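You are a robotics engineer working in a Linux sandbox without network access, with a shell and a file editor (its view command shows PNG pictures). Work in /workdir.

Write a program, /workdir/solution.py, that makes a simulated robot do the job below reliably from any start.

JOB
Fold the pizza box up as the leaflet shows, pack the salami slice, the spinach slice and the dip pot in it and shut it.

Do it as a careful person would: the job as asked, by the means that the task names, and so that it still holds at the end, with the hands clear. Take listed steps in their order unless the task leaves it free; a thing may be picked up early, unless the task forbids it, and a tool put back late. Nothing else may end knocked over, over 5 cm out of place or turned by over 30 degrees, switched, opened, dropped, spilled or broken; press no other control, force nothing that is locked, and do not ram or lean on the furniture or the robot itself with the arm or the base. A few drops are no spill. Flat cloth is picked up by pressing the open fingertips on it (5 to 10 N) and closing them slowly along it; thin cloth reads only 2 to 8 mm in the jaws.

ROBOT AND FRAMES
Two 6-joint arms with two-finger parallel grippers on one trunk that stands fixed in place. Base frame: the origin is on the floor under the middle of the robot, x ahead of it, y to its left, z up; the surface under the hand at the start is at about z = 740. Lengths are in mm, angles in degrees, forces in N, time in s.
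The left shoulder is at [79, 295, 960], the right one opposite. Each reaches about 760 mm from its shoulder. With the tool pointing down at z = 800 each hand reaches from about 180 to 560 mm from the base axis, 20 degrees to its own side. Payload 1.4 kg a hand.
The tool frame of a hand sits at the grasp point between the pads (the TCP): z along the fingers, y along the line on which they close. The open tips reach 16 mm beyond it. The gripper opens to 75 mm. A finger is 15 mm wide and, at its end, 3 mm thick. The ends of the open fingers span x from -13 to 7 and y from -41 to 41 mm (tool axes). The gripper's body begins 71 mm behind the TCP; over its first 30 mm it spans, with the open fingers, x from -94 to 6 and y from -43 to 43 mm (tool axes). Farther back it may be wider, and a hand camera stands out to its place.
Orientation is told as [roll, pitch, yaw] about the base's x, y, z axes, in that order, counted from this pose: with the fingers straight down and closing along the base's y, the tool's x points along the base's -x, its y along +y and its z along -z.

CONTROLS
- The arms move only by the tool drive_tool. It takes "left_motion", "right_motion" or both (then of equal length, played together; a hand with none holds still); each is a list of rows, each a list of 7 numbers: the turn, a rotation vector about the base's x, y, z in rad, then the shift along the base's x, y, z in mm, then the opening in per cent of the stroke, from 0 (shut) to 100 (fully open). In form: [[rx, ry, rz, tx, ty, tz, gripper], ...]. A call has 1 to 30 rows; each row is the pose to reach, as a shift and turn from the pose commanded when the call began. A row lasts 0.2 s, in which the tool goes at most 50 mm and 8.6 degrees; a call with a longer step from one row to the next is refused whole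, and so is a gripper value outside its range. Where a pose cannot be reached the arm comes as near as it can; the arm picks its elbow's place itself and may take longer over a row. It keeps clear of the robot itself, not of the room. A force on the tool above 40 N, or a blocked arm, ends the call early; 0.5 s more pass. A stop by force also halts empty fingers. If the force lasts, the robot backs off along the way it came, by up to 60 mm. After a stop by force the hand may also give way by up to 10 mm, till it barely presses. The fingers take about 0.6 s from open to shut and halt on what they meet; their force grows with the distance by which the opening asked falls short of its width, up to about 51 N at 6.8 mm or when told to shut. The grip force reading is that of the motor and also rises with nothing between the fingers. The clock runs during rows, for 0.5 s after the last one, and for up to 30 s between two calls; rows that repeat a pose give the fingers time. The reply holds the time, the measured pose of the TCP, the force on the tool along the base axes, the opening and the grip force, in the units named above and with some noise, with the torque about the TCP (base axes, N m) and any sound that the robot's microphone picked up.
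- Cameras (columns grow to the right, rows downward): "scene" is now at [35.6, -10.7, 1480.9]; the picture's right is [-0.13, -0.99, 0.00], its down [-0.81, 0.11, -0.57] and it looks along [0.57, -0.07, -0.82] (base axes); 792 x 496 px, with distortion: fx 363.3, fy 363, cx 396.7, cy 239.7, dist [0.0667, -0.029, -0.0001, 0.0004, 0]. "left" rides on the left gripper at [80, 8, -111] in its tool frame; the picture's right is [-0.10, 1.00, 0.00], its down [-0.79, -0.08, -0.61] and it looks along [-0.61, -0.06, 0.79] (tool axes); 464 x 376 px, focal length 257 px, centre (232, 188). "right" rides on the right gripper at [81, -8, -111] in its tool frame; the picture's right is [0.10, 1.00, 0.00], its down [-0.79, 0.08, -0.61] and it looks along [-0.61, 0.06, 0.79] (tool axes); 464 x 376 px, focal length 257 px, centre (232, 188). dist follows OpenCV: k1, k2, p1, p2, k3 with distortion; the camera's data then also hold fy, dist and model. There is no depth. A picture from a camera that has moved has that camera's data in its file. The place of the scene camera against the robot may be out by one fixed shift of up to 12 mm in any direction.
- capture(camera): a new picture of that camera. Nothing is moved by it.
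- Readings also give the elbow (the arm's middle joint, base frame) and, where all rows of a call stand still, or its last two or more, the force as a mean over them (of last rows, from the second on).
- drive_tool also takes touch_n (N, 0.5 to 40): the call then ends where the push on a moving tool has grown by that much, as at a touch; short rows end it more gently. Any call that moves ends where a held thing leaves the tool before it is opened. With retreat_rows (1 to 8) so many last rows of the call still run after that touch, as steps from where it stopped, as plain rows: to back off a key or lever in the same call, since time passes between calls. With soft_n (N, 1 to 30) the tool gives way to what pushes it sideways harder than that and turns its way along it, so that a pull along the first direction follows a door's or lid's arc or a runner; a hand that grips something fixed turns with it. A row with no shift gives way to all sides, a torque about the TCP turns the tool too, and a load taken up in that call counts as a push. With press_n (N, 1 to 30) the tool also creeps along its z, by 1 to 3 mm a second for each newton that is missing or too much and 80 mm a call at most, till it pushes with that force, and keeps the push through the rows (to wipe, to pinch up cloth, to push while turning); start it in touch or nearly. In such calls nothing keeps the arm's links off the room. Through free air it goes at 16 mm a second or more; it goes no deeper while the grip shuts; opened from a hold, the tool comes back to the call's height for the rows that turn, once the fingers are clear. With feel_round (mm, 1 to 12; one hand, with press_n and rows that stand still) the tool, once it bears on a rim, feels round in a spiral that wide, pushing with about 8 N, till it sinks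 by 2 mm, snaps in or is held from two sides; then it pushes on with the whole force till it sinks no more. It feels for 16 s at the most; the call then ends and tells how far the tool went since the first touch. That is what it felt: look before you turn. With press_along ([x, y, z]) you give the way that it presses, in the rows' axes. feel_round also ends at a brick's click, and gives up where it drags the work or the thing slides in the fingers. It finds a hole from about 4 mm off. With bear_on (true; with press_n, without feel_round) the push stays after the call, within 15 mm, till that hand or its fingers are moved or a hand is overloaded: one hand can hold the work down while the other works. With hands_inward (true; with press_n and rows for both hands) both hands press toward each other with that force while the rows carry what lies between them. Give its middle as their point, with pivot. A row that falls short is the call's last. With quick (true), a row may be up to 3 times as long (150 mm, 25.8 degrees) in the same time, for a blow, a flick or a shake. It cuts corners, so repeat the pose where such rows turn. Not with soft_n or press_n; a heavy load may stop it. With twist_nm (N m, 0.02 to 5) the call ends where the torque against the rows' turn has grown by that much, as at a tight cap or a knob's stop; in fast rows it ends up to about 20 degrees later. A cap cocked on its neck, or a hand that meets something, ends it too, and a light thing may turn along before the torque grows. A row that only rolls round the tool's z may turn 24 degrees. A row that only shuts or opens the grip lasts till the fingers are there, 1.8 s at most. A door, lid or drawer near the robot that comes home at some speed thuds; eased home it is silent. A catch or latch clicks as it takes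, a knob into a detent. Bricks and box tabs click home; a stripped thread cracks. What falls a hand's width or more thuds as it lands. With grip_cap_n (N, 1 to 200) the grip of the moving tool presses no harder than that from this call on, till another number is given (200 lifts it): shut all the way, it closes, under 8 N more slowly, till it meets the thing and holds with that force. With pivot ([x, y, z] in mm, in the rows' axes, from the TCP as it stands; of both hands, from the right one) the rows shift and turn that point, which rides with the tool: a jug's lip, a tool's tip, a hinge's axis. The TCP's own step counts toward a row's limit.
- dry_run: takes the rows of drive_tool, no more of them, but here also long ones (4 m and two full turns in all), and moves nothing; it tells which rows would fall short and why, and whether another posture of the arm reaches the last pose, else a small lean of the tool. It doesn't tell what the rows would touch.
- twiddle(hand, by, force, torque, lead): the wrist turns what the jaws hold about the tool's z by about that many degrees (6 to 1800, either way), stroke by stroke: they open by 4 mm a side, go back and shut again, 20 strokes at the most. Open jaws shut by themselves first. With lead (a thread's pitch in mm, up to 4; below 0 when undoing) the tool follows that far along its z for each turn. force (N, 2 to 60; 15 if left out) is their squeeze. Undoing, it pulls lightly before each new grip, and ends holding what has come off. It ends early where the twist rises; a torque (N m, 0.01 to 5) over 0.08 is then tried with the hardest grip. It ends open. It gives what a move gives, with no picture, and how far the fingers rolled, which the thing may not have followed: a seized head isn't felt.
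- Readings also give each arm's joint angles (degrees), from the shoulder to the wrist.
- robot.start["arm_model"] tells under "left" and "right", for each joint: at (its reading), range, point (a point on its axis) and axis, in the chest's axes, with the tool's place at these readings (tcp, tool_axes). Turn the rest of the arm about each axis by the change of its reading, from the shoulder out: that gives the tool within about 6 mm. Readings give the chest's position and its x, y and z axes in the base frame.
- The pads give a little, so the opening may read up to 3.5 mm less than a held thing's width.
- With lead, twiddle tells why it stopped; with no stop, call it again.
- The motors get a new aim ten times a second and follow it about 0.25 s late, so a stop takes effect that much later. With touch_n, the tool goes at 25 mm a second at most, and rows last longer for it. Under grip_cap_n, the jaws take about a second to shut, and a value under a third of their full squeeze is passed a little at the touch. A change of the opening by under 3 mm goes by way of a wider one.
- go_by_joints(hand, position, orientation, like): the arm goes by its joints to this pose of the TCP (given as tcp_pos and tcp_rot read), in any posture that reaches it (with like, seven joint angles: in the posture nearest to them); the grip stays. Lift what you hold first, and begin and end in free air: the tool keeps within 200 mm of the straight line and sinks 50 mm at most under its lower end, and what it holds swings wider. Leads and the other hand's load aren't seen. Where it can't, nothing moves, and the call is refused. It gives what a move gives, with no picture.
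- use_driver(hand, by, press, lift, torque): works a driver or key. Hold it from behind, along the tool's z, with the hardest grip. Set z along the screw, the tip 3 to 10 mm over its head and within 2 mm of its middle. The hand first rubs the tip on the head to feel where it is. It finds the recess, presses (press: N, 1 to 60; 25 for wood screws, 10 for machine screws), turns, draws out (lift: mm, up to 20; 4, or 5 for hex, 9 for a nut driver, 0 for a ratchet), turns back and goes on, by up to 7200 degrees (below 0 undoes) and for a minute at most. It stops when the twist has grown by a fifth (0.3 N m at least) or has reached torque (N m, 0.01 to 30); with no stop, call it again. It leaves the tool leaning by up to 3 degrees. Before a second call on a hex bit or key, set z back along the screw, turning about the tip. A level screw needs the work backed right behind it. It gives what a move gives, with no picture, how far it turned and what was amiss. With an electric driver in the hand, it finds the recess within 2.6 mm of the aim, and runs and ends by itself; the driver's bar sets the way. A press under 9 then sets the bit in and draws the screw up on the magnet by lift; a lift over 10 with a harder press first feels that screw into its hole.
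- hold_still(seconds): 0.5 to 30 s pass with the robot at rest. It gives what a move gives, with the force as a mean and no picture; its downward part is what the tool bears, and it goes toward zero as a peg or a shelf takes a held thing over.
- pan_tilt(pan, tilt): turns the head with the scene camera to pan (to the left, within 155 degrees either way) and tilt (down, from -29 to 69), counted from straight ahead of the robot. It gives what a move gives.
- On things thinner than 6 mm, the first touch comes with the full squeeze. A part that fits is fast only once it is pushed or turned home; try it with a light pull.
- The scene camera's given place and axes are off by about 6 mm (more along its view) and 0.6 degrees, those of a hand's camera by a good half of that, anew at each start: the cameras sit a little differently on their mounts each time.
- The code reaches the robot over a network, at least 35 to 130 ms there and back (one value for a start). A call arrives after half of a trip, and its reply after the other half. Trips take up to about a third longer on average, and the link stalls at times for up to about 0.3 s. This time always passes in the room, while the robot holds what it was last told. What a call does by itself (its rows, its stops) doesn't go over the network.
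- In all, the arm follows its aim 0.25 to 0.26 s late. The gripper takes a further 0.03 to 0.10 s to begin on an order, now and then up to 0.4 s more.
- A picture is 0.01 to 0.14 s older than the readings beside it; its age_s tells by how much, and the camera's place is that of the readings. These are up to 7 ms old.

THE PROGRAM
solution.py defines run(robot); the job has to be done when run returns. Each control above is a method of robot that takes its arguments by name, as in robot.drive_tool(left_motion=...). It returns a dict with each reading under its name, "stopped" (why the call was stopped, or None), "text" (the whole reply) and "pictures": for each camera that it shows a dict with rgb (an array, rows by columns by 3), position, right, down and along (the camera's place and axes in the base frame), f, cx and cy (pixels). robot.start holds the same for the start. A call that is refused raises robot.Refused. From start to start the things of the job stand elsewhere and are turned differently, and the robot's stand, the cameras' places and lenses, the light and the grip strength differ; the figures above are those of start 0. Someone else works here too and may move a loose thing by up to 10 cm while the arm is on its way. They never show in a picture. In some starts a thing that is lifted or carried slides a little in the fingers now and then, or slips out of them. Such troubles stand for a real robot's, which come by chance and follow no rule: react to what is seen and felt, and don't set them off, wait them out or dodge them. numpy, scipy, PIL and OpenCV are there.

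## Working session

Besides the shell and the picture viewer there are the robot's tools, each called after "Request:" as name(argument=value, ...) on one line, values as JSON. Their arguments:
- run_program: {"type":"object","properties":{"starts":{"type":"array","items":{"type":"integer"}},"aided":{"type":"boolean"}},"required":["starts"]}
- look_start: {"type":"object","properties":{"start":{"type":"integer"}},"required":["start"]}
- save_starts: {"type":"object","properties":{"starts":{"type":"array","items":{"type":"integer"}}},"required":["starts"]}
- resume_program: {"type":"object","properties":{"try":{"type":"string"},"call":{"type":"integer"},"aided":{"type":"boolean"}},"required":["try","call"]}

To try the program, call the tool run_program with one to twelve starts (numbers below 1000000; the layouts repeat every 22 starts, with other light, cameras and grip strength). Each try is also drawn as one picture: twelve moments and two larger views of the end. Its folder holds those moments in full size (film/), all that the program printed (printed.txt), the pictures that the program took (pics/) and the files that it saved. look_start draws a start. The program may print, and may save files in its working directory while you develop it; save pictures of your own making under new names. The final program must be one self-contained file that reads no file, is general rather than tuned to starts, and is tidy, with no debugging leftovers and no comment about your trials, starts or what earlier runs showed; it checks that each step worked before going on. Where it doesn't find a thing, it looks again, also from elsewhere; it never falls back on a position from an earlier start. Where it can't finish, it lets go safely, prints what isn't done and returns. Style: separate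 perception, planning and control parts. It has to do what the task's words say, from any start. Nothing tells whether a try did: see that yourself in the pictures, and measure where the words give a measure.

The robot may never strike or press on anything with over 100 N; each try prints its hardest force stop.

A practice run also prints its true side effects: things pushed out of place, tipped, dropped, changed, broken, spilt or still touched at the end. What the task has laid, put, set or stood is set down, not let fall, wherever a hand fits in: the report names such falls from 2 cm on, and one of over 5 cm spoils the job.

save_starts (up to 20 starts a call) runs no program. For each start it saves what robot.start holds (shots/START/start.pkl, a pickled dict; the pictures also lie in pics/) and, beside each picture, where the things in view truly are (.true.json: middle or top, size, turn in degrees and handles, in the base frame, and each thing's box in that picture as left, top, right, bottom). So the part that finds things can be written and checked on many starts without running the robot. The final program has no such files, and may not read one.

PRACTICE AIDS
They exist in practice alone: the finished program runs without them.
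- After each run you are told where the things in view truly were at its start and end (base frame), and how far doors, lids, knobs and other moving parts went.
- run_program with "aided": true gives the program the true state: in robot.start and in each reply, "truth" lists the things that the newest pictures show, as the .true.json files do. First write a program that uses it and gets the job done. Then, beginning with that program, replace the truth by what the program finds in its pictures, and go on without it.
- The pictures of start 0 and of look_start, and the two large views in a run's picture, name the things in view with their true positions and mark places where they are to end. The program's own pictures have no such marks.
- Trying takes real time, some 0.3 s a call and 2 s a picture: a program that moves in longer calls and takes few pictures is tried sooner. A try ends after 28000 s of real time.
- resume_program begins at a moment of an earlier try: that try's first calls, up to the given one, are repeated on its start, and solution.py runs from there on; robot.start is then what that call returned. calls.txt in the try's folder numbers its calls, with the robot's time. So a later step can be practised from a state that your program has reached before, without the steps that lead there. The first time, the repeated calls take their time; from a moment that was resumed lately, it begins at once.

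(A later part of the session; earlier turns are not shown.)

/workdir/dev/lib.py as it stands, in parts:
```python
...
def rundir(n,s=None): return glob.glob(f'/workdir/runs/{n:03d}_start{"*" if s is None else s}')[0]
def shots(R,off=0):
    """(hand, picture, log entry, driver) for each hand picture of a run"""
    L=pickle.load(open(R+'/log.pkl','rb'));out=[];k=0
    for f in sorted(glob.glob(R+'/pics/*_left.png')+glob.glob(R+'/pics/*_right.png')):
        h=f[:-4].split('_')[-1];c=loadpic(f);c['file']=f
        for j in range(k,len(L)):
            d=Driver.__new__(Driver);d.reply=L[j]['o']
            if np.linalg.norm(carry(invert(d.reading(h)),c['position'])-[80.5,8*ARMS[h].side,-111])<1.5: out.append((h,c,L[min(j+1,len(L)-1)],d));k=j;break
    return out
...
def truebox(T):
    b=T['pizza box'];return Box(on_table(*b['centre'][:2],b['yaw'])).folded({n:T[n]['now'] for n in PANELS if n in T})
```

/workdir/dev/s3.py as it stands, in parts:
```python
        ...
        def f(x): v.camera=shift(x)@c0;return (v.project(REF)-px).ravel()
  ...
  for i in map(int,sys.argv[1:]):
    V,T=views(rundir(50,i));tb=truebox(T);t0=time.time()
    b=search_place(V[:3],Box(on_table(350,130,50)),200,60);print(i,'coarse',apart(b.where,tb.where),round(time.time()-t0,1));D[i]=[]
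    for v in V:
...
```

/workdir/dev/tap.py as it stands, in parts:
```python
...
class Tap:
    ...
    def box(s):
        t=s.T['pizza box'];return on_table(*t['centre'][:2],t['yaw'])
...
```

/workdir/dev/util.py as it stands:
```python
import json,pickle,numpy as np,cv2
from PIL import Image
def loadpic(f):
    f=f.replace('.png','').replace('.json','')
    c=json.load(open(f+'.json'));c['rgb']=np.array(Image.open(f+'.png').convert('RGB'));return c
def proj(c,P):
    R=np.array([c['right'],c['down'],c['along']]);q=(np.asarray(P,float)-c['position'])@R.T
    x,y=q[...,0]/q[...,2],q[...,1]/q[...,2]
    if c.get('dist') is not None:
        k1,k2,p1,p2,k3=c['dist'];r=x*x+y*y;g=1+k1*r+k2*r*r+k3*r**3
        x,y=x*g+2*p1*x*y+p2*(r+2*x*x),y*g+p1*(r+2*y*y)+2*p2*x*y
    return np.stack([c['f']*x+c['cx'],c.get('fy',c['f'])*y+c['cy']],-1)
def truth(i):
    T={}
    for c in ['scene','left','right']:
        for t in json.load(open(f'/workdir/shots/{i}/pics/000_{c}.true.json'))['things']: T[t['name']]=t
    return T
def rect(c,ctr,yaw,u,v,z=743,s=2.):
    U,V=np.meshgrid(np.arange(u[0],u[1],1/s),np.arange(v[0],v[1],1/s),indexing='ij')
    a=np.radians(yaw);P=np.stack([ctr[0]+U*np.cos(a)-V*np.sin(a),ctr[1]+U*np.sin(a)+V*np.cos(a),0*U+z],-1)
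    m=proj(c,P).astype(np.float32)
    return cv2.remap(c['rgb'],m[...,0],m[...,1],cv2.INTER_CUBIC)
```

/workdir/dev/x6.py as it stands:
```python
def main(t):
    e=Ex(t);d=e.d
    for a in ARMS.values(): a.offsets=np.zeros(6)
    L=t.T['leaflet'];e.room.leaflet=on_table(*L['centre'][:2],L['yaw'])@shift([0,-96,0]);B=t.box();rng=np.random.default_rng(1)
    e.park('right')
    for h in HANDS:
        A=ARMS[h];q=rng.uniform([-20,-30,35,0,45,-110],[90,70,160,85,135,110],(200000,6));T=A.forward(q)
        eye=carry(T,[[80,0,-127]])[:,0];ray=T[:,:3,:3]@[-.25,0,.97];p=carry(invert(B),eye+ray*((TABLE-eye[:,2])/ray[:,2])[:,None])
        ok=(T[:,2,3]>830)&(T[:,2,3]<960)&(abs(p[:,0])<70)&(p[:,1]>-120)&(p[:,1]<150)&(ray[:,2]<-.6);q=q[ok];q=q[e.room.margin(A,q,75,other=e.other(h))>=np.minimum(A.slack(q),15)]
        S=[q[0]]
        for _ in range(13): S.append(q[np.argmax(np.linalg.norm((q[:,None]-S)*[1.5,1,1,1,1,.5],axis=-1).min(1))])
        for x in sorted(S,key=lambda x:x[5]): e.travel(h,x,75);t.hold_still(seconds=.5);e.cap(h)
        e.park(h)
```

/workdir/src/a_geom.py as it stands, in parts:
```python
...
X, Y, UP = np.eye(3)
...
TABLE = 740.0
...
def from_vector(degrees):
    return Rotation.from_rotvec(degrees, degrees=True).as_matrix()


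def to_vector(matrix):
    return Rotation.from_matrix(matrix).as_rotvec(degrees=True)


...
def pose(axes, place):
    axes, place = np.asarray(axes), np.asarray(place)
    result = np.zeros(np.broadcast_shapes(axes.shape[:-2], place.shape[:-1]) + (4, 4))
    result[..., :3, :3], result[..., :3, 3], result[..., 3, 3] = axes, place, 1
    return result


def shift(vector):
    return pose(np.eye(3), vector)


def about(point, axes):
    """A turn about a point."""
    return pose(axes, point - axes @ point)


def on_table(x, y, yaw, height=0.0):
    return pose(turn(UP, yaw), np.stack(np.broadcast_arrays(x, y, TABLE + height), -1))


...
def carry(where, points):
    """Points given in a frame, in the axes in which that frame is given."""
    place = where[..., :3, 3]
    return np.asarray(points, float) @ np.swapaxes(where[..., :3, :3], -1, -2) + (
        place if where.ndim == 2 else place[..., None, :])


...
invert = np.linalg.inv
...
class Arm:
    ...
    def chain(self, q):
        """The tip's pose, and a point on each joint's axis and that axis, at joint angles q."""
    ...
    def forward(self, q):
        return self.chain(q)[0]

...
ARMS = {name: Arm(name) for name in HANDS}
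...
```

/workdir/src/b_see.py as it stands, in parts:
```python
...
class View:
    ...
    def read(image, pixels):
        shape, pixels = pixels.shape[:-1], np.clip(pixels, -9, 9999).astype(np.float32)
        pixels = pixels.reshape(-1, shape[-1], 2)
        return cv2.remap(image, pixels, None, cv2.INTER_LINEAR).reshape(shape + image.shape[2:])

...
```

```bash
cd /workdir/dev; python3 - <<'E'
from lib import *
L={}
for i in range(11):
    T=pickle.load(open(rundir(50,i)+'/log.pkl','rb'))[-1]['T'];l=T['leaflet'];L[i]=(*T['pizza box']['centre'][:2],*l['centre'][:2],l['yaw'])
    if i==2: print({k:v for k,v in T.items() if 'now' not in v})
s=open('x6.py').read().replace("L=t.T['leaflet'];e.room.leaflet=on_table(*L['centre'][:2],L['yaw'])","L=min(%r,key=lambda l:np.hypot(*(t.box()[:2,3]-l[:2])));e.room.leaflet=on_table(*L[2:])"%list(L.values()));open('x6.py','w').write(s)
E
./mk x0 x6; for i in 2 9 5 8; do python3 mock.py $i; done
```

```text
{'pizza box': {'name': 'pizza box', 'centre': [393.0, 113.0, 741.0], 'size': [183.0, 193.0, 3.0], 'yaw': 47.0, 'tilt': 0, 'foot_top_z': [740.0, 743.0]}, 'salami slice': {'name': 'salami slice', 'centre': [577.0, -106.0, 760.0], 'size': [112.0, 50.0, 20.0], 'yaw': -117.0, 'tilt': 0, 'foot_top_z': [750.0, 770.0]}, 'inside': {'name': 'pizza box inside', 'top': [391.0, 114.0, 743.0], 'size': [156.0, 156.0], 'yaw': 47.0}, 'spinach slice': {'name': 'spinach slice', 'centre': [655.0, -151.0, 760.0], 'size': [112.0, 50.0, 20.0], 'yaw': -123.0, 'tilt': 0, 'foot_top_z': [750.0, 770.0]}, 'dip pot': {'name': 'dip pot', 'centre': [734.0, -191.0, 762.0], 'size': [51.0, 51.0, 24.0], 'yaw': -110.0, 'tilt': 0, 'foot_top_z': [750.0, 774.0]}, 'leaflet': {'name': 'pizza box leaflet', 'centre': [605.0, 340.0, 873.0], 'size': [420.0, 193.0, 265.0],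 'yaw': -40.0, 'tilt': 0, 'foot_top_z': [740.0, 1005.0]}, 'dark wooden board': {'name': 'dark wooden board', 'centre': [652.0, -149.0, 745.0], 'size': [140.0, 250.0, 10.0], 'yaw': -120.0, 'tilt': 0, 'foot_top_z': [740.0, 750.0]}}
mock done
mock done
mock done
mock done
```

Request:
run_program(starts=[2,5,8,9], aided=true)

```text
start 2: the program ran to its end; ended at 135 s after 87 calls; force stops 0; side effects: none; picture: runs/051_start2/film.png
truly, at the start (base frame, mm): pizza box middle [393.0, 113.0, 741.0], turned 47.0 degrees; salami slice middle [577.0, -106.0, 760.0], turned -117.0 degrees; pizza box inside top [391.0, 114.0, 743.0], turned 47.0 degrees; spinach slice middle [655.0, -151.0, 760.0], turned -123.0 degrees; dip pot middle [734.0, -191.0, 762.0], turned -110.0 degrees; pizza box left front ear middle [402.0, -56.0, 741.0], turned to -0.0 degrees (shut 90.0, open 0.0); pizza box left back ear middle [225.0, 111.0, 741.0], turned to 0.0 degrees (shut 90.0, open 0.0); pizza box left side middle [313.0, 28.0, 741.0], turned to 0.0 degrees (shut 90.0, open 0.0); pizza box back wall middle [304.0, 196.0, 741.0], turned to -0.0 degrees (shut 90.0, open 0.0); pizza box left lid wing middle [144.0, 200.0, 741.0], turned to 0.0 degrees (shut 90.0, open 0.0); pizza box inner wall middle [521.0, -8.0, 741.0], turned to 0.0 degrees (shut 90.0, open 0.0); pizza box wall top middle [501.0, 10.0, 741.0], turned to -0.0 degrees (shut 90.0, open 0.0); pizza box front wall middle [481.0, 30.0, 741.0], turned to -0.0 degrees (shut 90.0, open 0.0); pizza box lid middle [220.0, 275.0, 741.0], turned to 0.0 degrees (shut 90.0, open 0.0); pizza box right back ear middle [384.0, 280.0, 741.0], turned to 0.0 degrees (shut 90.0, open 0.0); pizza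 box right side middle [472.0, 197.0, 741.0], turned to 0.0 degrees (shut 90.0, open 0.0)
truly, at the end (base frame, mm): pizza box middle [393.0, 113.0, 741.0], turned 47.0 degrees; salami slice middle [577.0, -106.0, 760.0], turned -117.0 degrees; pizza box inside top [391.0, 114.0, 743.0], turned 47.0 degrees; spinach slice middle [655.0, -151.0, 760.0], turned -123.0 degrees; dip pot middle [734.0, -191.0, 762.0], turned -110.0 degrees; pizza box right lid wing middle [290.0, 355.0, 741.0], turned to 0.0 degrees (shut 90.0, open 0.0); pizza box lid middle [220.0, 275.0, 741.0], turned to 0.0 degrees (shut 90.0, open 0.0); pizza box right back ear middle [384.0, 280.0, 741.0], turned to 0.0 degrees (shut 90.0, open 0.0); pizza box back wall middle [304.0, 196.0, 741.0], turned to -0.0 degrees (shut 90.0, open 0.0); pizza box lid flap middle [138.0, 351.0, 741.0], turned to 0.0 degrees (shut 90.0, open 0.0); pizza box left lid wing middle [144.0, 200.0, 741.0], turned to 0.0 degrees (shut 90.0, open 0.0); pizza box right side middle [472.0, 197.0, 741.0], turned to 0.0 degrees (shut 90.0, open 0.0); pizza box left back ear middle [225.0, 111.0, 741.0], turned to 0.0 degrees (shut 90.0, open 0.0); pizza box leaflet middle [605.0, 340.0, 873.0], turned -40.0 degrees; pizza box left front ear middle [402.0, -56.0, 741.0], turned to -0.0 degrees (shut 90.0, open 0.0); pizza box left side middle [313.0, 28.0, 741.0], turned to 0.0 degrees (shut 90.0, open 0.0)
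truly, parts that move: pizza box left front ear turns from 90 (shut) to 0 (open) degrees: -0 at the start, -0 to -0 on the way, -0 at the end; pizza box left back ear turns from 90 (shut) to 0 (open) degrees: 0 at the start, 0 to 0 on the way, 0 at the end; pizza box left side turns from 90 (shut) to 0 (open) degrees: 0 at the start, 0 to 0 on the way, 0 at the end; pizza box back wall turns from 90 (shut) to 0 (open) degrees: -0 at the start, -0 to -0 on the way, -0 at the end; pizza box left lid wing turns from 90 (shut) to 0 (open) degrees: 0 at the start, 0 to 0 on the way, 0 at the end; pizza box inner wall turns from 90 (shut) to 0 (open) degrees: 0 at the start, 0 to 0 on the way, 0 at the end; pizza box wall top turns from 90 (shut) to 0 (open) degrees: -0 at the start, -0 to -0 on the way, -0 at the end; pizza box front wall turns from 90 (shut) to 0 (open) degrees: -0 at the start, -0 to -0 on the way, -0 at the end

start 5: the program ran to its end; ended at 128 s after 87 calls; force stops 0; side effects: none; picture: runs/051_start5/film.png
truly, at the start (base frame, mm): pizza box middle [345.0, 177.0, 741.0], turned 41.0 degrees; salami slice middle [637.0, -143.0, 760.0], turned 32.0 degrees; pizza box inside top [344.0, 178.0, 743.0], turned 41.0 degrees; spinach slice middle [593.0, -65.0, 760.0], turned 26.0 degrees; dip pot middle [545.0, 9.0, 762.0], turned 39.0 degrees; pizza box back wall middle [265.0, 268.0, 741.0], turned to -0.0 degrees (shut 90.0, open 0.0); pizza box right side middle [433.0, 254.0, 741.0], turned to 0.0 degrees (shut 90.0, open 0.0); pizza box left front ear middle [339.0, 9.0, 741.0], turned to -0.0 degrees (shut 90.0, open 0.0); pizza box left side middle [258.0, 100.0, 741.0], turned to 0.0 degrees (shut 90.0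, open 0.0); pizza box right back ear middle [353.0, 344.0, 741.0], turned to 0.0 degrees (shut 90.0, open 0.0); pizza box front wall middle [426.0, 86.0, 741.0], turned to -0.0 degrees (shut 90.0, open 0.0); pizza box left back ear middle [179.0, 191.0, 741.0], turned to 0.0 degrees (shut 90.0, open 0.0); pizza box wall top middle [444.0, 65.0, 741.0], turned to -0.0 degrees (shut 90.0, open 0.0); pizza box right front ear middle [513.0, 162.0, 741.0], turned to -0.0 degrees (shut 90.0, open 0.0); pizza box inner wall middle [462.0, 45.0, 741.0], turned to 0.0 degrees (shut 90.0, open 0.0); pizza box lid middle [188.0, 355.0, 741.0], turned to 0.0 degrees (shut 90.0, open 0.0)
truly, at the end (base frame, mm): pizza box middle [345.0, 177.0, 741.0], turned 41.0 degrees; salami slice middle [637.0, -143.0, 760.0], turned 32.0 degrees; pizza box inside top [344.0, 178.0, 743.0], turned 41.0 degrees; spinach slice middle [593.0, -65.0, 760.0], turned 26.0 degrees; dip pot middle [545.0, 9.0, 762.0], turned 39.0 degrees; pizza box back wall middle [265.0, 268.0, 741.0], turned to -0.0 degrees (shut 90.0, open 0.0); pizza box right back ear middle [353.0, 344.0, 741.0], turned to 0.0 degrees (shut 90.0, open 0.0); pizza box lid middle [188.0, 355.0, 741.0], turned to 0.0 degrees (shut 90.0, open 0.0); pizza box right lid wing middle [266.0, 428.0, 741.0], turned to 0.0 degrees (shut 90.0, open 0.0); pizza box right side middle [433.0, 254.0, 741.0], turned to 0.0 degrees (shut 90.0, open 0.0); pizza box left back ear middle [179.0, 191.0, 741.0], turned to 0.0 degrees (shut 90.0, open 0.0); pizza box left lid wing middle [107.0, 287.0, 741.0], turned to 0.0 degrees (shut 90.0, open 0.0); pizza box left side middle [258.0, 100.0, 741.0], turned to 0.0 degrees (shut 90.0, open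 0.0); pizza box leaflet middle [503.0, 540.0, 873.0], turned -33.0 degrees; pizza box lid flap middle [115.0, 439.0, 741.0], turned to 0.0 degrees (shut 90.0, open 0.0); pizza box front wall middle [426.0, 86.0, 741.0], turned to -0.0 degrees (shut 90.0, open 0.0)
truly, parts that move: pizza box back wall turns from 90 (shut) to 0 (open) degrees: -0 at the start, -0 to -0 on the way, -0 at the end; pizza box right side turns from 90 (shut) to 0 (open) degrees: 0 at the start, 0 to 0 on the way, 0 at the end; pizza box left front ear turns from 90 (shut) to 0 (open) degrees: -0 at the start, -0 to -0 on the way, -0 at the end; pizza box left side turns from 90 (shut) to 0 (open) degrees: 0 at the start, 0 to 0 on the way, 0 at the end; pizza box right back ear turns from 90 (shut) to 0 (open) degrees: 0 at the start, 0 to 0 on the way, 0 at the end; pizza box front wall turns from 90 (shut) to 0 (open) degrees: -0 at the start, -0 to -0 on the way, -0 at the end; pizza box left back ear turns from 90 (shut) to 0 (open) degrees: 0 at the start, 0 to 0 on the way, 0 at the end; pizza box wall top turns from 90 (shut) to 0 (open) degrees: -0 at the start, -0 to -0 on the way, -0 at the end

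start 8: the program ran to its end; ended at 135 s after 87 calls; force stops 0; side effects: none; picture: runs/051_start8/film.png
truly, at the start (base frame, mm): pizza box middle [391.0, 165.0, 741.0], turned 40.0 degrees; salami slice middle [681.0, -9.0, 760.0], turned 133.0 degrees; pizza box inside top [389.0, 166.0, 743.0], turned 40.0 degrees; spinach slice middle [612.0, -67.0, 760.0], turned 127.0 degrees; dip pot middle [547.0, -127.0, 762.0], turned 140.0 degrees; pizza box left front ear middle [381.0, -3.0, 741.0], turned to -0.0 degrees (shut 90.0, open 0.0); pizza box left side middle [302.0, 90.0, 741.0], turned to 0.0 degrees (shut 90.0, open 0.0); pizza box left back ear middle [224.0, 182.0, 741.0], turned to 0.0 degrees (shut 90.0, open 0.0); pizza box inner wall middle [505.0, 30.0, 741.0], turned to 0.0 degrees (shut 90.0, open 0.0); pizza box back wall middle [312.0, 258.0, 741.0], turned to -0.0 degrees (shut 90.0, open 0.0); pizza box wall top middle [487.0, 51.0, 741.0], turned to -0.0 degrees (shut 90.0, open 0.0); pizza box front wall middle [469.0, 72.0, 741.0], turned to -0.0 degrees (shut 90.0, open 0.0); dark wooden board middle [614.0, -65.0, 745.0], turned 130.0 degrees; pizza box left lid wing middle [154.0, 280.0, 741.0], turned to 0.0 degrees (shut 90.0, open 0.0); pizza box lid middle [237.0, 346.0, 741.0], turned to 0.0 degrees (shut 90.0, open 0.0); pizza box right side middle [479.0, 240.0, 741.0], turned to 0.0 degrees (shut 90.0, open 0.0)
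truly, at the end (base frame, mm): pizza box middle [391.0, 165.0, 741.0], turned 40.0 degrees; salami slice middle [681.0, -9.0, 760.0], turned 133.0 degrees; pizza box inside top [389.0, 166.0, 743.0], turned 40.0 degrees; spinach slice middle [612.0, -67.0, 760.0], turned 127.0 degrees; dip pot middle [547.0, -127.0, 762.0], turned 140.0 degrees; pizza box back wall middle [312.0, 258.0, 741.0], turned to -0.0 degrees (shut 90.0, open 0.0); pizza box lid middle [237.0, 346.0, 741.0], turned to 0.0 degrees (shut 90.0, open 0.0); pizza box right back ear middle [401.0, 332.0, 741.0], turned to 0.0 degrees (shut 90.0, open 0.0); pizza box right lid wing middle [316.0, 417.0, 741.0], turned to 0.0 degrees (shut 90.0, open 0.0); pizza box leaflet middle [505.0, 475.0, 873.0], turned -43.0 degrees; pizza box left back ear middle [224.0, 182.0, 741.0], turned to 0.0 degrees (shut 90.0, open 0.0); pizza box left lid wing middle [154.0, 280.0, 741.0], turned to 0.0 degrees (shut 90.0, open 0.0); pizza box right side middle [479.0, 240.0, 741.0], turned to 0.0 degrees (shut 90.0, open 0.0); pizza box lid flap middle [165.0, 431.0, 741.0], turned to 0.0 degrees (shut 90.0, open 0.0); pizza box left side middle [302.0, 90.0, 741.0], turned to 0.0 degrees (shut 90.0, open 0.0); pizza box front wall middle [469.0, 72.0, 741.0], turned to -0.0 degrees (shut 90.0, open 0.0)
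truly, parts that move: pizza box left front ear turns from 90 (shut) to 0 (open) degrees: -0 at the start, -0 to -0 on the way, -0 at the end; pizza box left side turns from 90 (shut) to 0 (open) degrees: 0 at the start, 0 to 0 on the way, 0 at the end; pizza box left back ear turns from 90 (shut) to 0 (open) degrees: 0 at the start, 0 to 0 on the way, 0 at the end; pizza box inner wall turns from 90 (shut) to 0 (open) degrees: 0 at the start, 0 to 0 on the way, 0 at the end; pizza box back wall turns from 90 (shut) to 0 (open) degrees: -0 at the start, -0 to -0 on the way, -0 at the end; pizza box wall top turns from 90 (shut) to 0 (open) degrees: -0 at the start, -0 to -0 on the way, -0 at the end; pizza box front wall turns from 90 (shut) to 0 (open) degrees: -0 at the start, -0 to -0 on the way, -0 at the end; pizza box left lid wing turns from 90 (shut) to 0 (open) degrees: 0 at the start, 0 to 0 on the way, 0 at the end

start 9: the program ran to its end; ended at 135 s after 87 calls; force stops 0; side effects: none; picture: runs/051_start9/film.png
truly, at the start (base frame, mm): pizza box middle [342.0, 168.0, 741.0], turned 25.0 degrees; salami slice middle [680.0, -197.0, 760.0], turned 70.0 degrees; pizza box inside top [342.0, 170.0, 743.0], turned 25.0 degrees; spinach slice middle [597.0, -162.0, 760.0], turned 64.0 degrees; dip pot middle [514.0, -132.0, 762.0], turned 77.0 degrees; pizza box right side middle [448.0, 217.0, 741.0], turned to 0.0 degrees (shut 90.0, open 0.0); pizza box back wall middle [291.0, 278.0, 741.0], turned to -0.0 degrees (shut 90.0, open 0.0); pizza box right back ear middle [397.0, 327.0, 741.0], turned to 0.0 degrees (shut 90.0, open 0.0); pizza box front wall middle [393.0, 58.0, 741.0], turned to -0.0 degrees (shut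 90.0, open 0.0); pizza box right front ear middle [499.0, 106.0, 741.0], turned to -0.0 degrees (shut 90.0, open 0.0); pizza box left side middle [237.0, 119.0, 741.0], turned to 0.0 degrees (shut 90.0, open 0.0); pizza box wall top middle [405.0, 33.0, 741.0], turned to -0.0 degrees (shut 90.0, open 0.0); pizza box inner wall middle [417.0, 8.0, 741.0], turned to 0.0 degrees (shut 90.0, open 0.0); pizza box leaflet middle [589.0, 397.0, 873.0], turned -40.0 degrees; pizza box left front ear middle [289.0, 8.0, 741.0], turned to -0.0 degrees (shut 90.0, open 0.0); pizza box lid middle [242.0, 383.0, 741.0], turned to 0.0 degrees (shut 90.0, open 0.0)
truly, at the end (base frame, mm): pizza box middle [342.0, 168.0, 741.0], turned 25.0 degrees; salami slice middle [680.0, -197.0, 760.0], turned 70.0 degrees; pizza box inside top [342.0, 170.0, 743.0], turned 25.0 degrees; spinach slice middle [597.0, -162.0, 760.0], turned 64.0 degrees; dip pot middle [514.0, -132.0, 762.0], turned 77.0 degrees; pizza box back wall middle [291.0, 278.0, 741.0], turned to -0.0 degrees (shut 90.0, open 0.0); pizza box right back ear middle [397.0, 327.0, 741.0], turned to 0.0 degrees (shut 90.0, open 0.0); pizza box lid middle [242.0, 383.0, 741.0], turned to 0.0 degrees (shut 90.0, open 0.0); pizza box left back ear middle [186.0, 229.0, 741.0], turned to 0.0 degrees (shut 90.0, open 0.0); pizza box right lid wing middle [337.0, 431.0, 741.0], turned to 0.0 degrees (shut 90.0, open 0.0); pizza box right side middle [448.0, 217.0, 741.0], turned to 0.0 degrees (shut 90.0, open 0.0); pizza box left side middle [237.0, 119.0, 741.0], turned to 0.0 degrees (shut 90.0, open 0.0); pizza box leaflet middle [589.0, 397.0, 873.0], turned -40.0 degrees; pizza box lid flap middle [195.0, 485.0, 741.0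], turned to 0.0 degrees (shut 90.0, open 0.0); pizza box front wall middle [393.0, 58.0, 741.0], turned to -0.0 degrees (shut 90.0, open 0.0); pizza box right front ear middle [499.0, 106.0, 741.0], turned to -0.0 degrees (shut 90.0, open 0.0)
truly, parts that move: pizza box right side turns from 90 (shut) to 0 (open) degrees: 0 at the start, 0 to 0 on the way, 0 at the end; pizza box back wall turns from 90 (shut) to 0 (open) degrees: -0 at the start, -0 to -0 on the way, -0 at the end; pizza box right back ear turns from 90 (shut) to 0 (open) degrees: 0 at the start, 0 to 0 on the way, 0 at the end; pizza box front wall turns from 90 (shut) to 0 (open) degrees: -0 at the start, -0 to -0 on the way, -0 at the end; pizza box right front ear turns from 90 (shut) to 0 (open) degrees: -0 at the start, -0 to -0 on the way, -0 at the end; pizza box left side turns from 90 (shut) to 0 (open) degrees: 0 at the start, 0 to 0 on the way, 0 at the end; pizza box wall top turns from 90 (shut) to 0 (open) degrees: -0 at the start, -0 to -0 on the way, -0 at the end; pizza box inner wall turns from 90 (shut) to 0 (open) degrees: 0 at the start, 0 to 0 on the way, 0 at the end
```

```bash
cd /workdir/dev; sed -i 's/rundir(50,i));tb/rundir(51,i));tb/; s/b=search_place(V\[:3\],Box(on_table(350,130,50)),200,60)/b=tb/' s3.py; python3 s3.py 2 5 8 9 >/dev/null; cp /tmp/D.pkl D51.pkl
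cat > s5.py <<'E'
from lib import *
D=pickle.load(open('D51.pkl','rb'));D0=pickle.load(open('D50.pkl','rb'))
for i in D0: D[i]=D.get(i,[])+D0[i]
def err(v,cam,B):
    M=invert(B)@cam@invert(v['rel']);return np.r_[v['R']@(carry(M,v['p'])-v['p']),v['R']@to_vector(M[:3,:3])]
def grav(A,q):
    tip,P,a=A.chain(q);c=carry(tip,[-44,0,-130]);tq=lambda j,p:np.cross(p-P[j],-UP)@a[j]/100
    return np.array([0,tq(1,P[2])*1.2+tq(1,P[3])*.8+tq(1,c)*1,tq(2,P[3])*.8+tq(2,c),tq(3,c),tq(4,c),0])
G=dict(off=(0,6,2),mr=(6,9,.4),mt=(9,12,1),base=(12,15,10),grav=(15,21,.1),scale=(21,27,1),tilt=(27,29,.5),quad=(29,35,.3));N=35
sp0=np.concatenate([[s]*(b-a) for a,b,s in G.values()]);J={};Q0=np.array([30,15,90,60,90,0])
for i,V in D.items():
    W=[v for v in V if v['n'][1]>.85*v['n'][0] and v['n'][1]>80]
    for v in W: v['L']=np.linalg.cholesky(np.linalg.inv(np.linalg.inv(v['S']+1e-6*np.eye(6))+np.diag([.3,.3,.3,.1,.1,.1])**2)).T;v['g']=grav(ARMS[v['h']],v['q'])
    def one(v,x,b): u=(v['q']-Q0)/100;return v['L']@err(v,shift(x[12:15])@about(ARMS[v['h']].base,from_vector([*x[27:29],0]))@ARMS[v['h']].forward(v['q']+x[:6]+x[15:21]*v['g']+x[21:27]*u+x[29:35]*u*u)@pose(from_vector(x[6:9]),x[9:12])@v['mount'],v['true']@on_table(*b,-TABLE))
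    x=np.zeros(2*N+3);sp=np.r_[sp0,sp0,.3,.3,.3]
    for it in range(3):
        j=np.zeros((6*len(W),len(x)));r=np.zeros(6*len(W))
        for k,v in enumerate(W):
            o=N*(v['h']=='right');ix=np.r_[o:o+N,2*N:2*N+3];y=x[ix];f=lambda y:one(v,y[:N],y[N:]);r[6*k:6*k+6]=r0=f(y);j[6*k:6*k+6,ix]=np.array([(f(y+.01*e)-r0)/.01 for e in np.eye(N+3)]).T
        J[i]=(j,r-j@x);x=x-np.linalg.solve(j.T@j+np.diag(sp**-2.),j.T@r+x/sp**2)
    if len(W)>9: print(i,len(V),(r.reshape(-1,6)**2).sum(1).round().astype(int))
pickle.dump((J,G,sp0),open('J.pkl','wb'))
E
python3 s5.py
cat > s6.py <<'E'
from lib import *
J,G,sp0=pickle.load(open('J.pkl','rb'));N=35
def em(var,mean,it=100,show=0):
    sp=np.zeros(N);pm=np.full(N,1e9)
    for n in var.split(): sp[G[n][0]:G[n][1]]=G[n][2]
    for n in mean.split(): pm[G[n][0]:G[n][1]]=(3*G[n][2])**-2.
    for _ in range(it):
        H=np.diag(pm);g=np.zeros(N);s=np.r_[sp,sp,.3,.3,.3];Cs=[]
        for j,r in J.values():
            a=j*s;C=np.eye(len(r))-a@np.linalg.solve(np.eye(len(s))+a.T@a,a.T);m=j[:,:N]+j[:,N:2*N];H+=m.T@C@m;g-=m.T@C@r;Cs.append(C)
        mu=np.linalg.solve(H,g);Xs=[];Vs=[];ll=0
        for (j,r),C in zip(J.values(),Cs):
            e=r+j@np.r_[mu,mu,0,0,0];Xs+=list((-s**2*(j.T@C@e))[:-3].reshape(2,N));Vs+=list((s**2-s**4*np.diag(j.T@C@j))[:-3].reshape(2,N));ll+=e@C@e-np.linalg.slogdet(C)[1]
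        sp=np.sqrt(np.mean(np.square(Xs),0)+np.mean(Vs,0))
    print(var,'|',mean,'ll',round(ll),'\n mu',mu[pm<1e8],'\n sp',sp[sp>0]);return mu+np.array(Xs)
em('off mr mt base','')
Xs=em('off mr mt base','grav mt base')
em('off mr mt base grav','grav')
em('off mr mt base scale','grav')
em('off mr mt base tilt','grav')
em('off mr mt base scale quad','grav')
for k,x in enumerate(Xs[:8]): print(x[[0,1,2,3,4,5,12,13,14]].round(1))
E
python3 s6.py
```

```text
2 36 [10  2  1 16  9 12 11  1  6  8 14  3  9  7  7  4 10  1  4  8 10  8  4  2  3 11 10 10 12  5  2  4  2  5]
5 36 [ 6  3 10 10  6  6 10  7  8  4  6  9  6 11  3  4  3  3 23  3  5  3 15  3  0  1 11 25 16  1  3  5  6  1]
8 35 [ 9  5 11  9  9  6  2  7 14 12  4  6  7  6  8  6  2  4  7  6  2  8  3  4  3  3  4 14 12  1 10  2]
9 36 [ 4  9  5  1  1  4  2  1  7  9 10 12  1  4  8 12 15  5 16  4  5  1 14  7  7 32  4 11  3  9  7  9 10]
off mr mt base |  ll 4549 
 mu [] 
 sp [ 0.72  0.71  0.52  2.82  1.41  1.27  0.26  0.25  0.45  1.    0.44  2.92 12.9   2.54  6.57]
off mr mt base | grav mt base ll 3931 
 mu [ 0.14 -0.2  -1.66  5.94  0.46 -4.02  0.    0.06  0.07  0.55  0.33  0.  ] 
 sp [ 0.75  1.17  0.46  2.73  1.4   1.21  0.24  0.27  0.51  0.55  0.24  0.54 11.92  2.49  5.33]
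off mr mt base grav | grav ll 3830 
 mu [0.   0.04 0.06 0.57 0.37 0.  ] 
 sp [ 0.72  1.05  0.83  2.65  1.41  1.26  0.24  0.27  0.4   0.58  0.3   1.68 13.    2.71  5.43  0.1   0.03  0.15  0.12  0.57  0.1 ]
off mr mt base scale | grav ll 3785 
 mu [0.   0.   0.04 0.48 0.23 0.  ] 
 sp [ 0.69  0.68  0.5   2.6   1.4   1.26  0.25  0.26  0.42  0.63  0.32  2.48 11.93  2.75  4.34  0.41  0.55  0.25  0.42  0.54  0.03]
off mr mt base tilt | grav ll 2767 
 mu [0.   0.06 0.06 0.69 1.11 0.  ] 
 sp [ 0.36  0.25  0.38  2.62  1.34  1.45  0.22  0.26  0.23  0.34  0.15  1.12 11.19  3.01  3.3   0.12  1.05]
off mr mt base scale quad | grav ll 3681 
 mu [0.   0.   0.05 0.44 0.25 0.  ] 
 sp [ 0.69  0.6   0.27  2.58  1.39  1.24  0.25  0.26  0.46  0.62  0.25  2.37 11.74  2.82  4.08  0.46  0.57  0.27  0.49  0.53  0.04  0.42  0.11  0.38  0.49  0.66  0.16]
[ 0.1 -0.4 -0.1 -1.3  1.4  0.4 -2.3 -2.6  2.6]
[-0.  -0.7  0.2  2.5  0.3  0.6 13.1 -0.5 -3.5]
[-0.1 -0.6  0.4  2.  -1.1  1.7 12.8  3.5 -0.8]
[-0.3 -0.5  0.5 -2.7 -0.7  0.4 -9.2 -1.1  2.9]
[ -0.4  -0.4  -0.6  -3.8  -1.2  -1.5 -16.4  -0.4   0.1]
[-0.2 -0.8  0.4  0.5  0.9 -0.6  3.7  3.5 -2. ]
[-0.4 -0.4  0.2  1.9 -0.7  1.  11.1  0.5 -1. ]
[ 0.3  0.1 -0.5  4.1  2.1  0.3 15.7  2.2 -1. ]
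```

```bash
cd /workdir/dev; sed -i '/^em(/d;/^Xs=/d;/^for k,x/d' s6.py; cat >> s6.py <<'E'
em('off mr mt base tilt grav','grav tilt base mt')
em('off mr mt base tilt grav scale','grav tilt base')
Xs=em('off mr mt base tilt','grav tilt base')
sd=np.tile([1,-1],len(Xs)//2);F=Xs[:,:6]
for n,y in (('x',Xs[:,12]),('y',Xs[:,13]*sd),('z',Xs[:,14]),('ty',Xs[:,28])):
    A=np.c_[F,np.ones(len(F)),sd];c=np.linalg.lstsq(A,y,rcond=None)[0];print(n,c,np.std(y-A@c))
print(Xs[:,28])
E
python3 s6.py
```

```text
off mr mt base tilt grav | grav tilt base mt ll 2625 
 mu [ 0.09 -0.23 -1.18  3.18  0.43 -3.38  0.    0.06  0.08  0.58  1.01  0.    0.08 -1.07] 
 sp [ 0.35  0.28  0.43  2.56  1.32  1.46  0.22  0.25  0.13  0.3   0.09  0.31 10.68  2.98  2.04  0.1   0.01  0.06  0.18  0.24  0.1   0.06  0.23]
off mr mt base tilt grav scale | grav tilt base ll 2615 
 mu [ 2.93  0.23 -2.9   0.    0.04  0.08  0.64  1.05  0.    0.1  -1.06] 
 sp [ 0.34  0.3   0.51  2.49  1.31  1.44  0.22  0.25  0.24  0.28  0.18  1.4  10.5   2.99  2.08  0.1   0.01  0.08  0.2   0.07  0.1   0.22  0.05  0.24  0.25  0.28  0.02  0.08  0.21]
off mr mt base tilt | grav tilt base ll 2689 
 mu [ 3.06  0.22 -2.88  0.    0.06  0.06  0.68  1.13  0.    0.09 -1.09] 
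 sp [ 0.34  0.21  0.35  2.61  1.32  1.45  0.22  0.25  0.25  0.35  0.14  1.13 10.76  3.01  2.03  0.08  0.24]
x [ 5.09  1.05  4.6   4.02 -0.86 -0.35  0.17  0.74] 0.902937861485542
y [ 1.35  1.41 -0.18  0.02 -1.98  0.67 -0.47 -0.35] 0.7917890967133552
z [-1.74 -1.62 -0.19 -0.4   0.49  0.11 -2.41  0.56] 0.9578762612206346
ty [-0.32 -0.5  -0.43 -0.01 -0.01  0.02 -1.05  0.06] 0.10301864244474689
[-1.3  -0.95 -1.04 -0.89 -0.51 -1.23 -1.1  -0.93 -1.03 -1.19 -1.1  -1.21 -1.05 -0.98 -1.1  -0.99 -1.14 -1.36 -1.09 -1.3  -1.09 -1.41]
```

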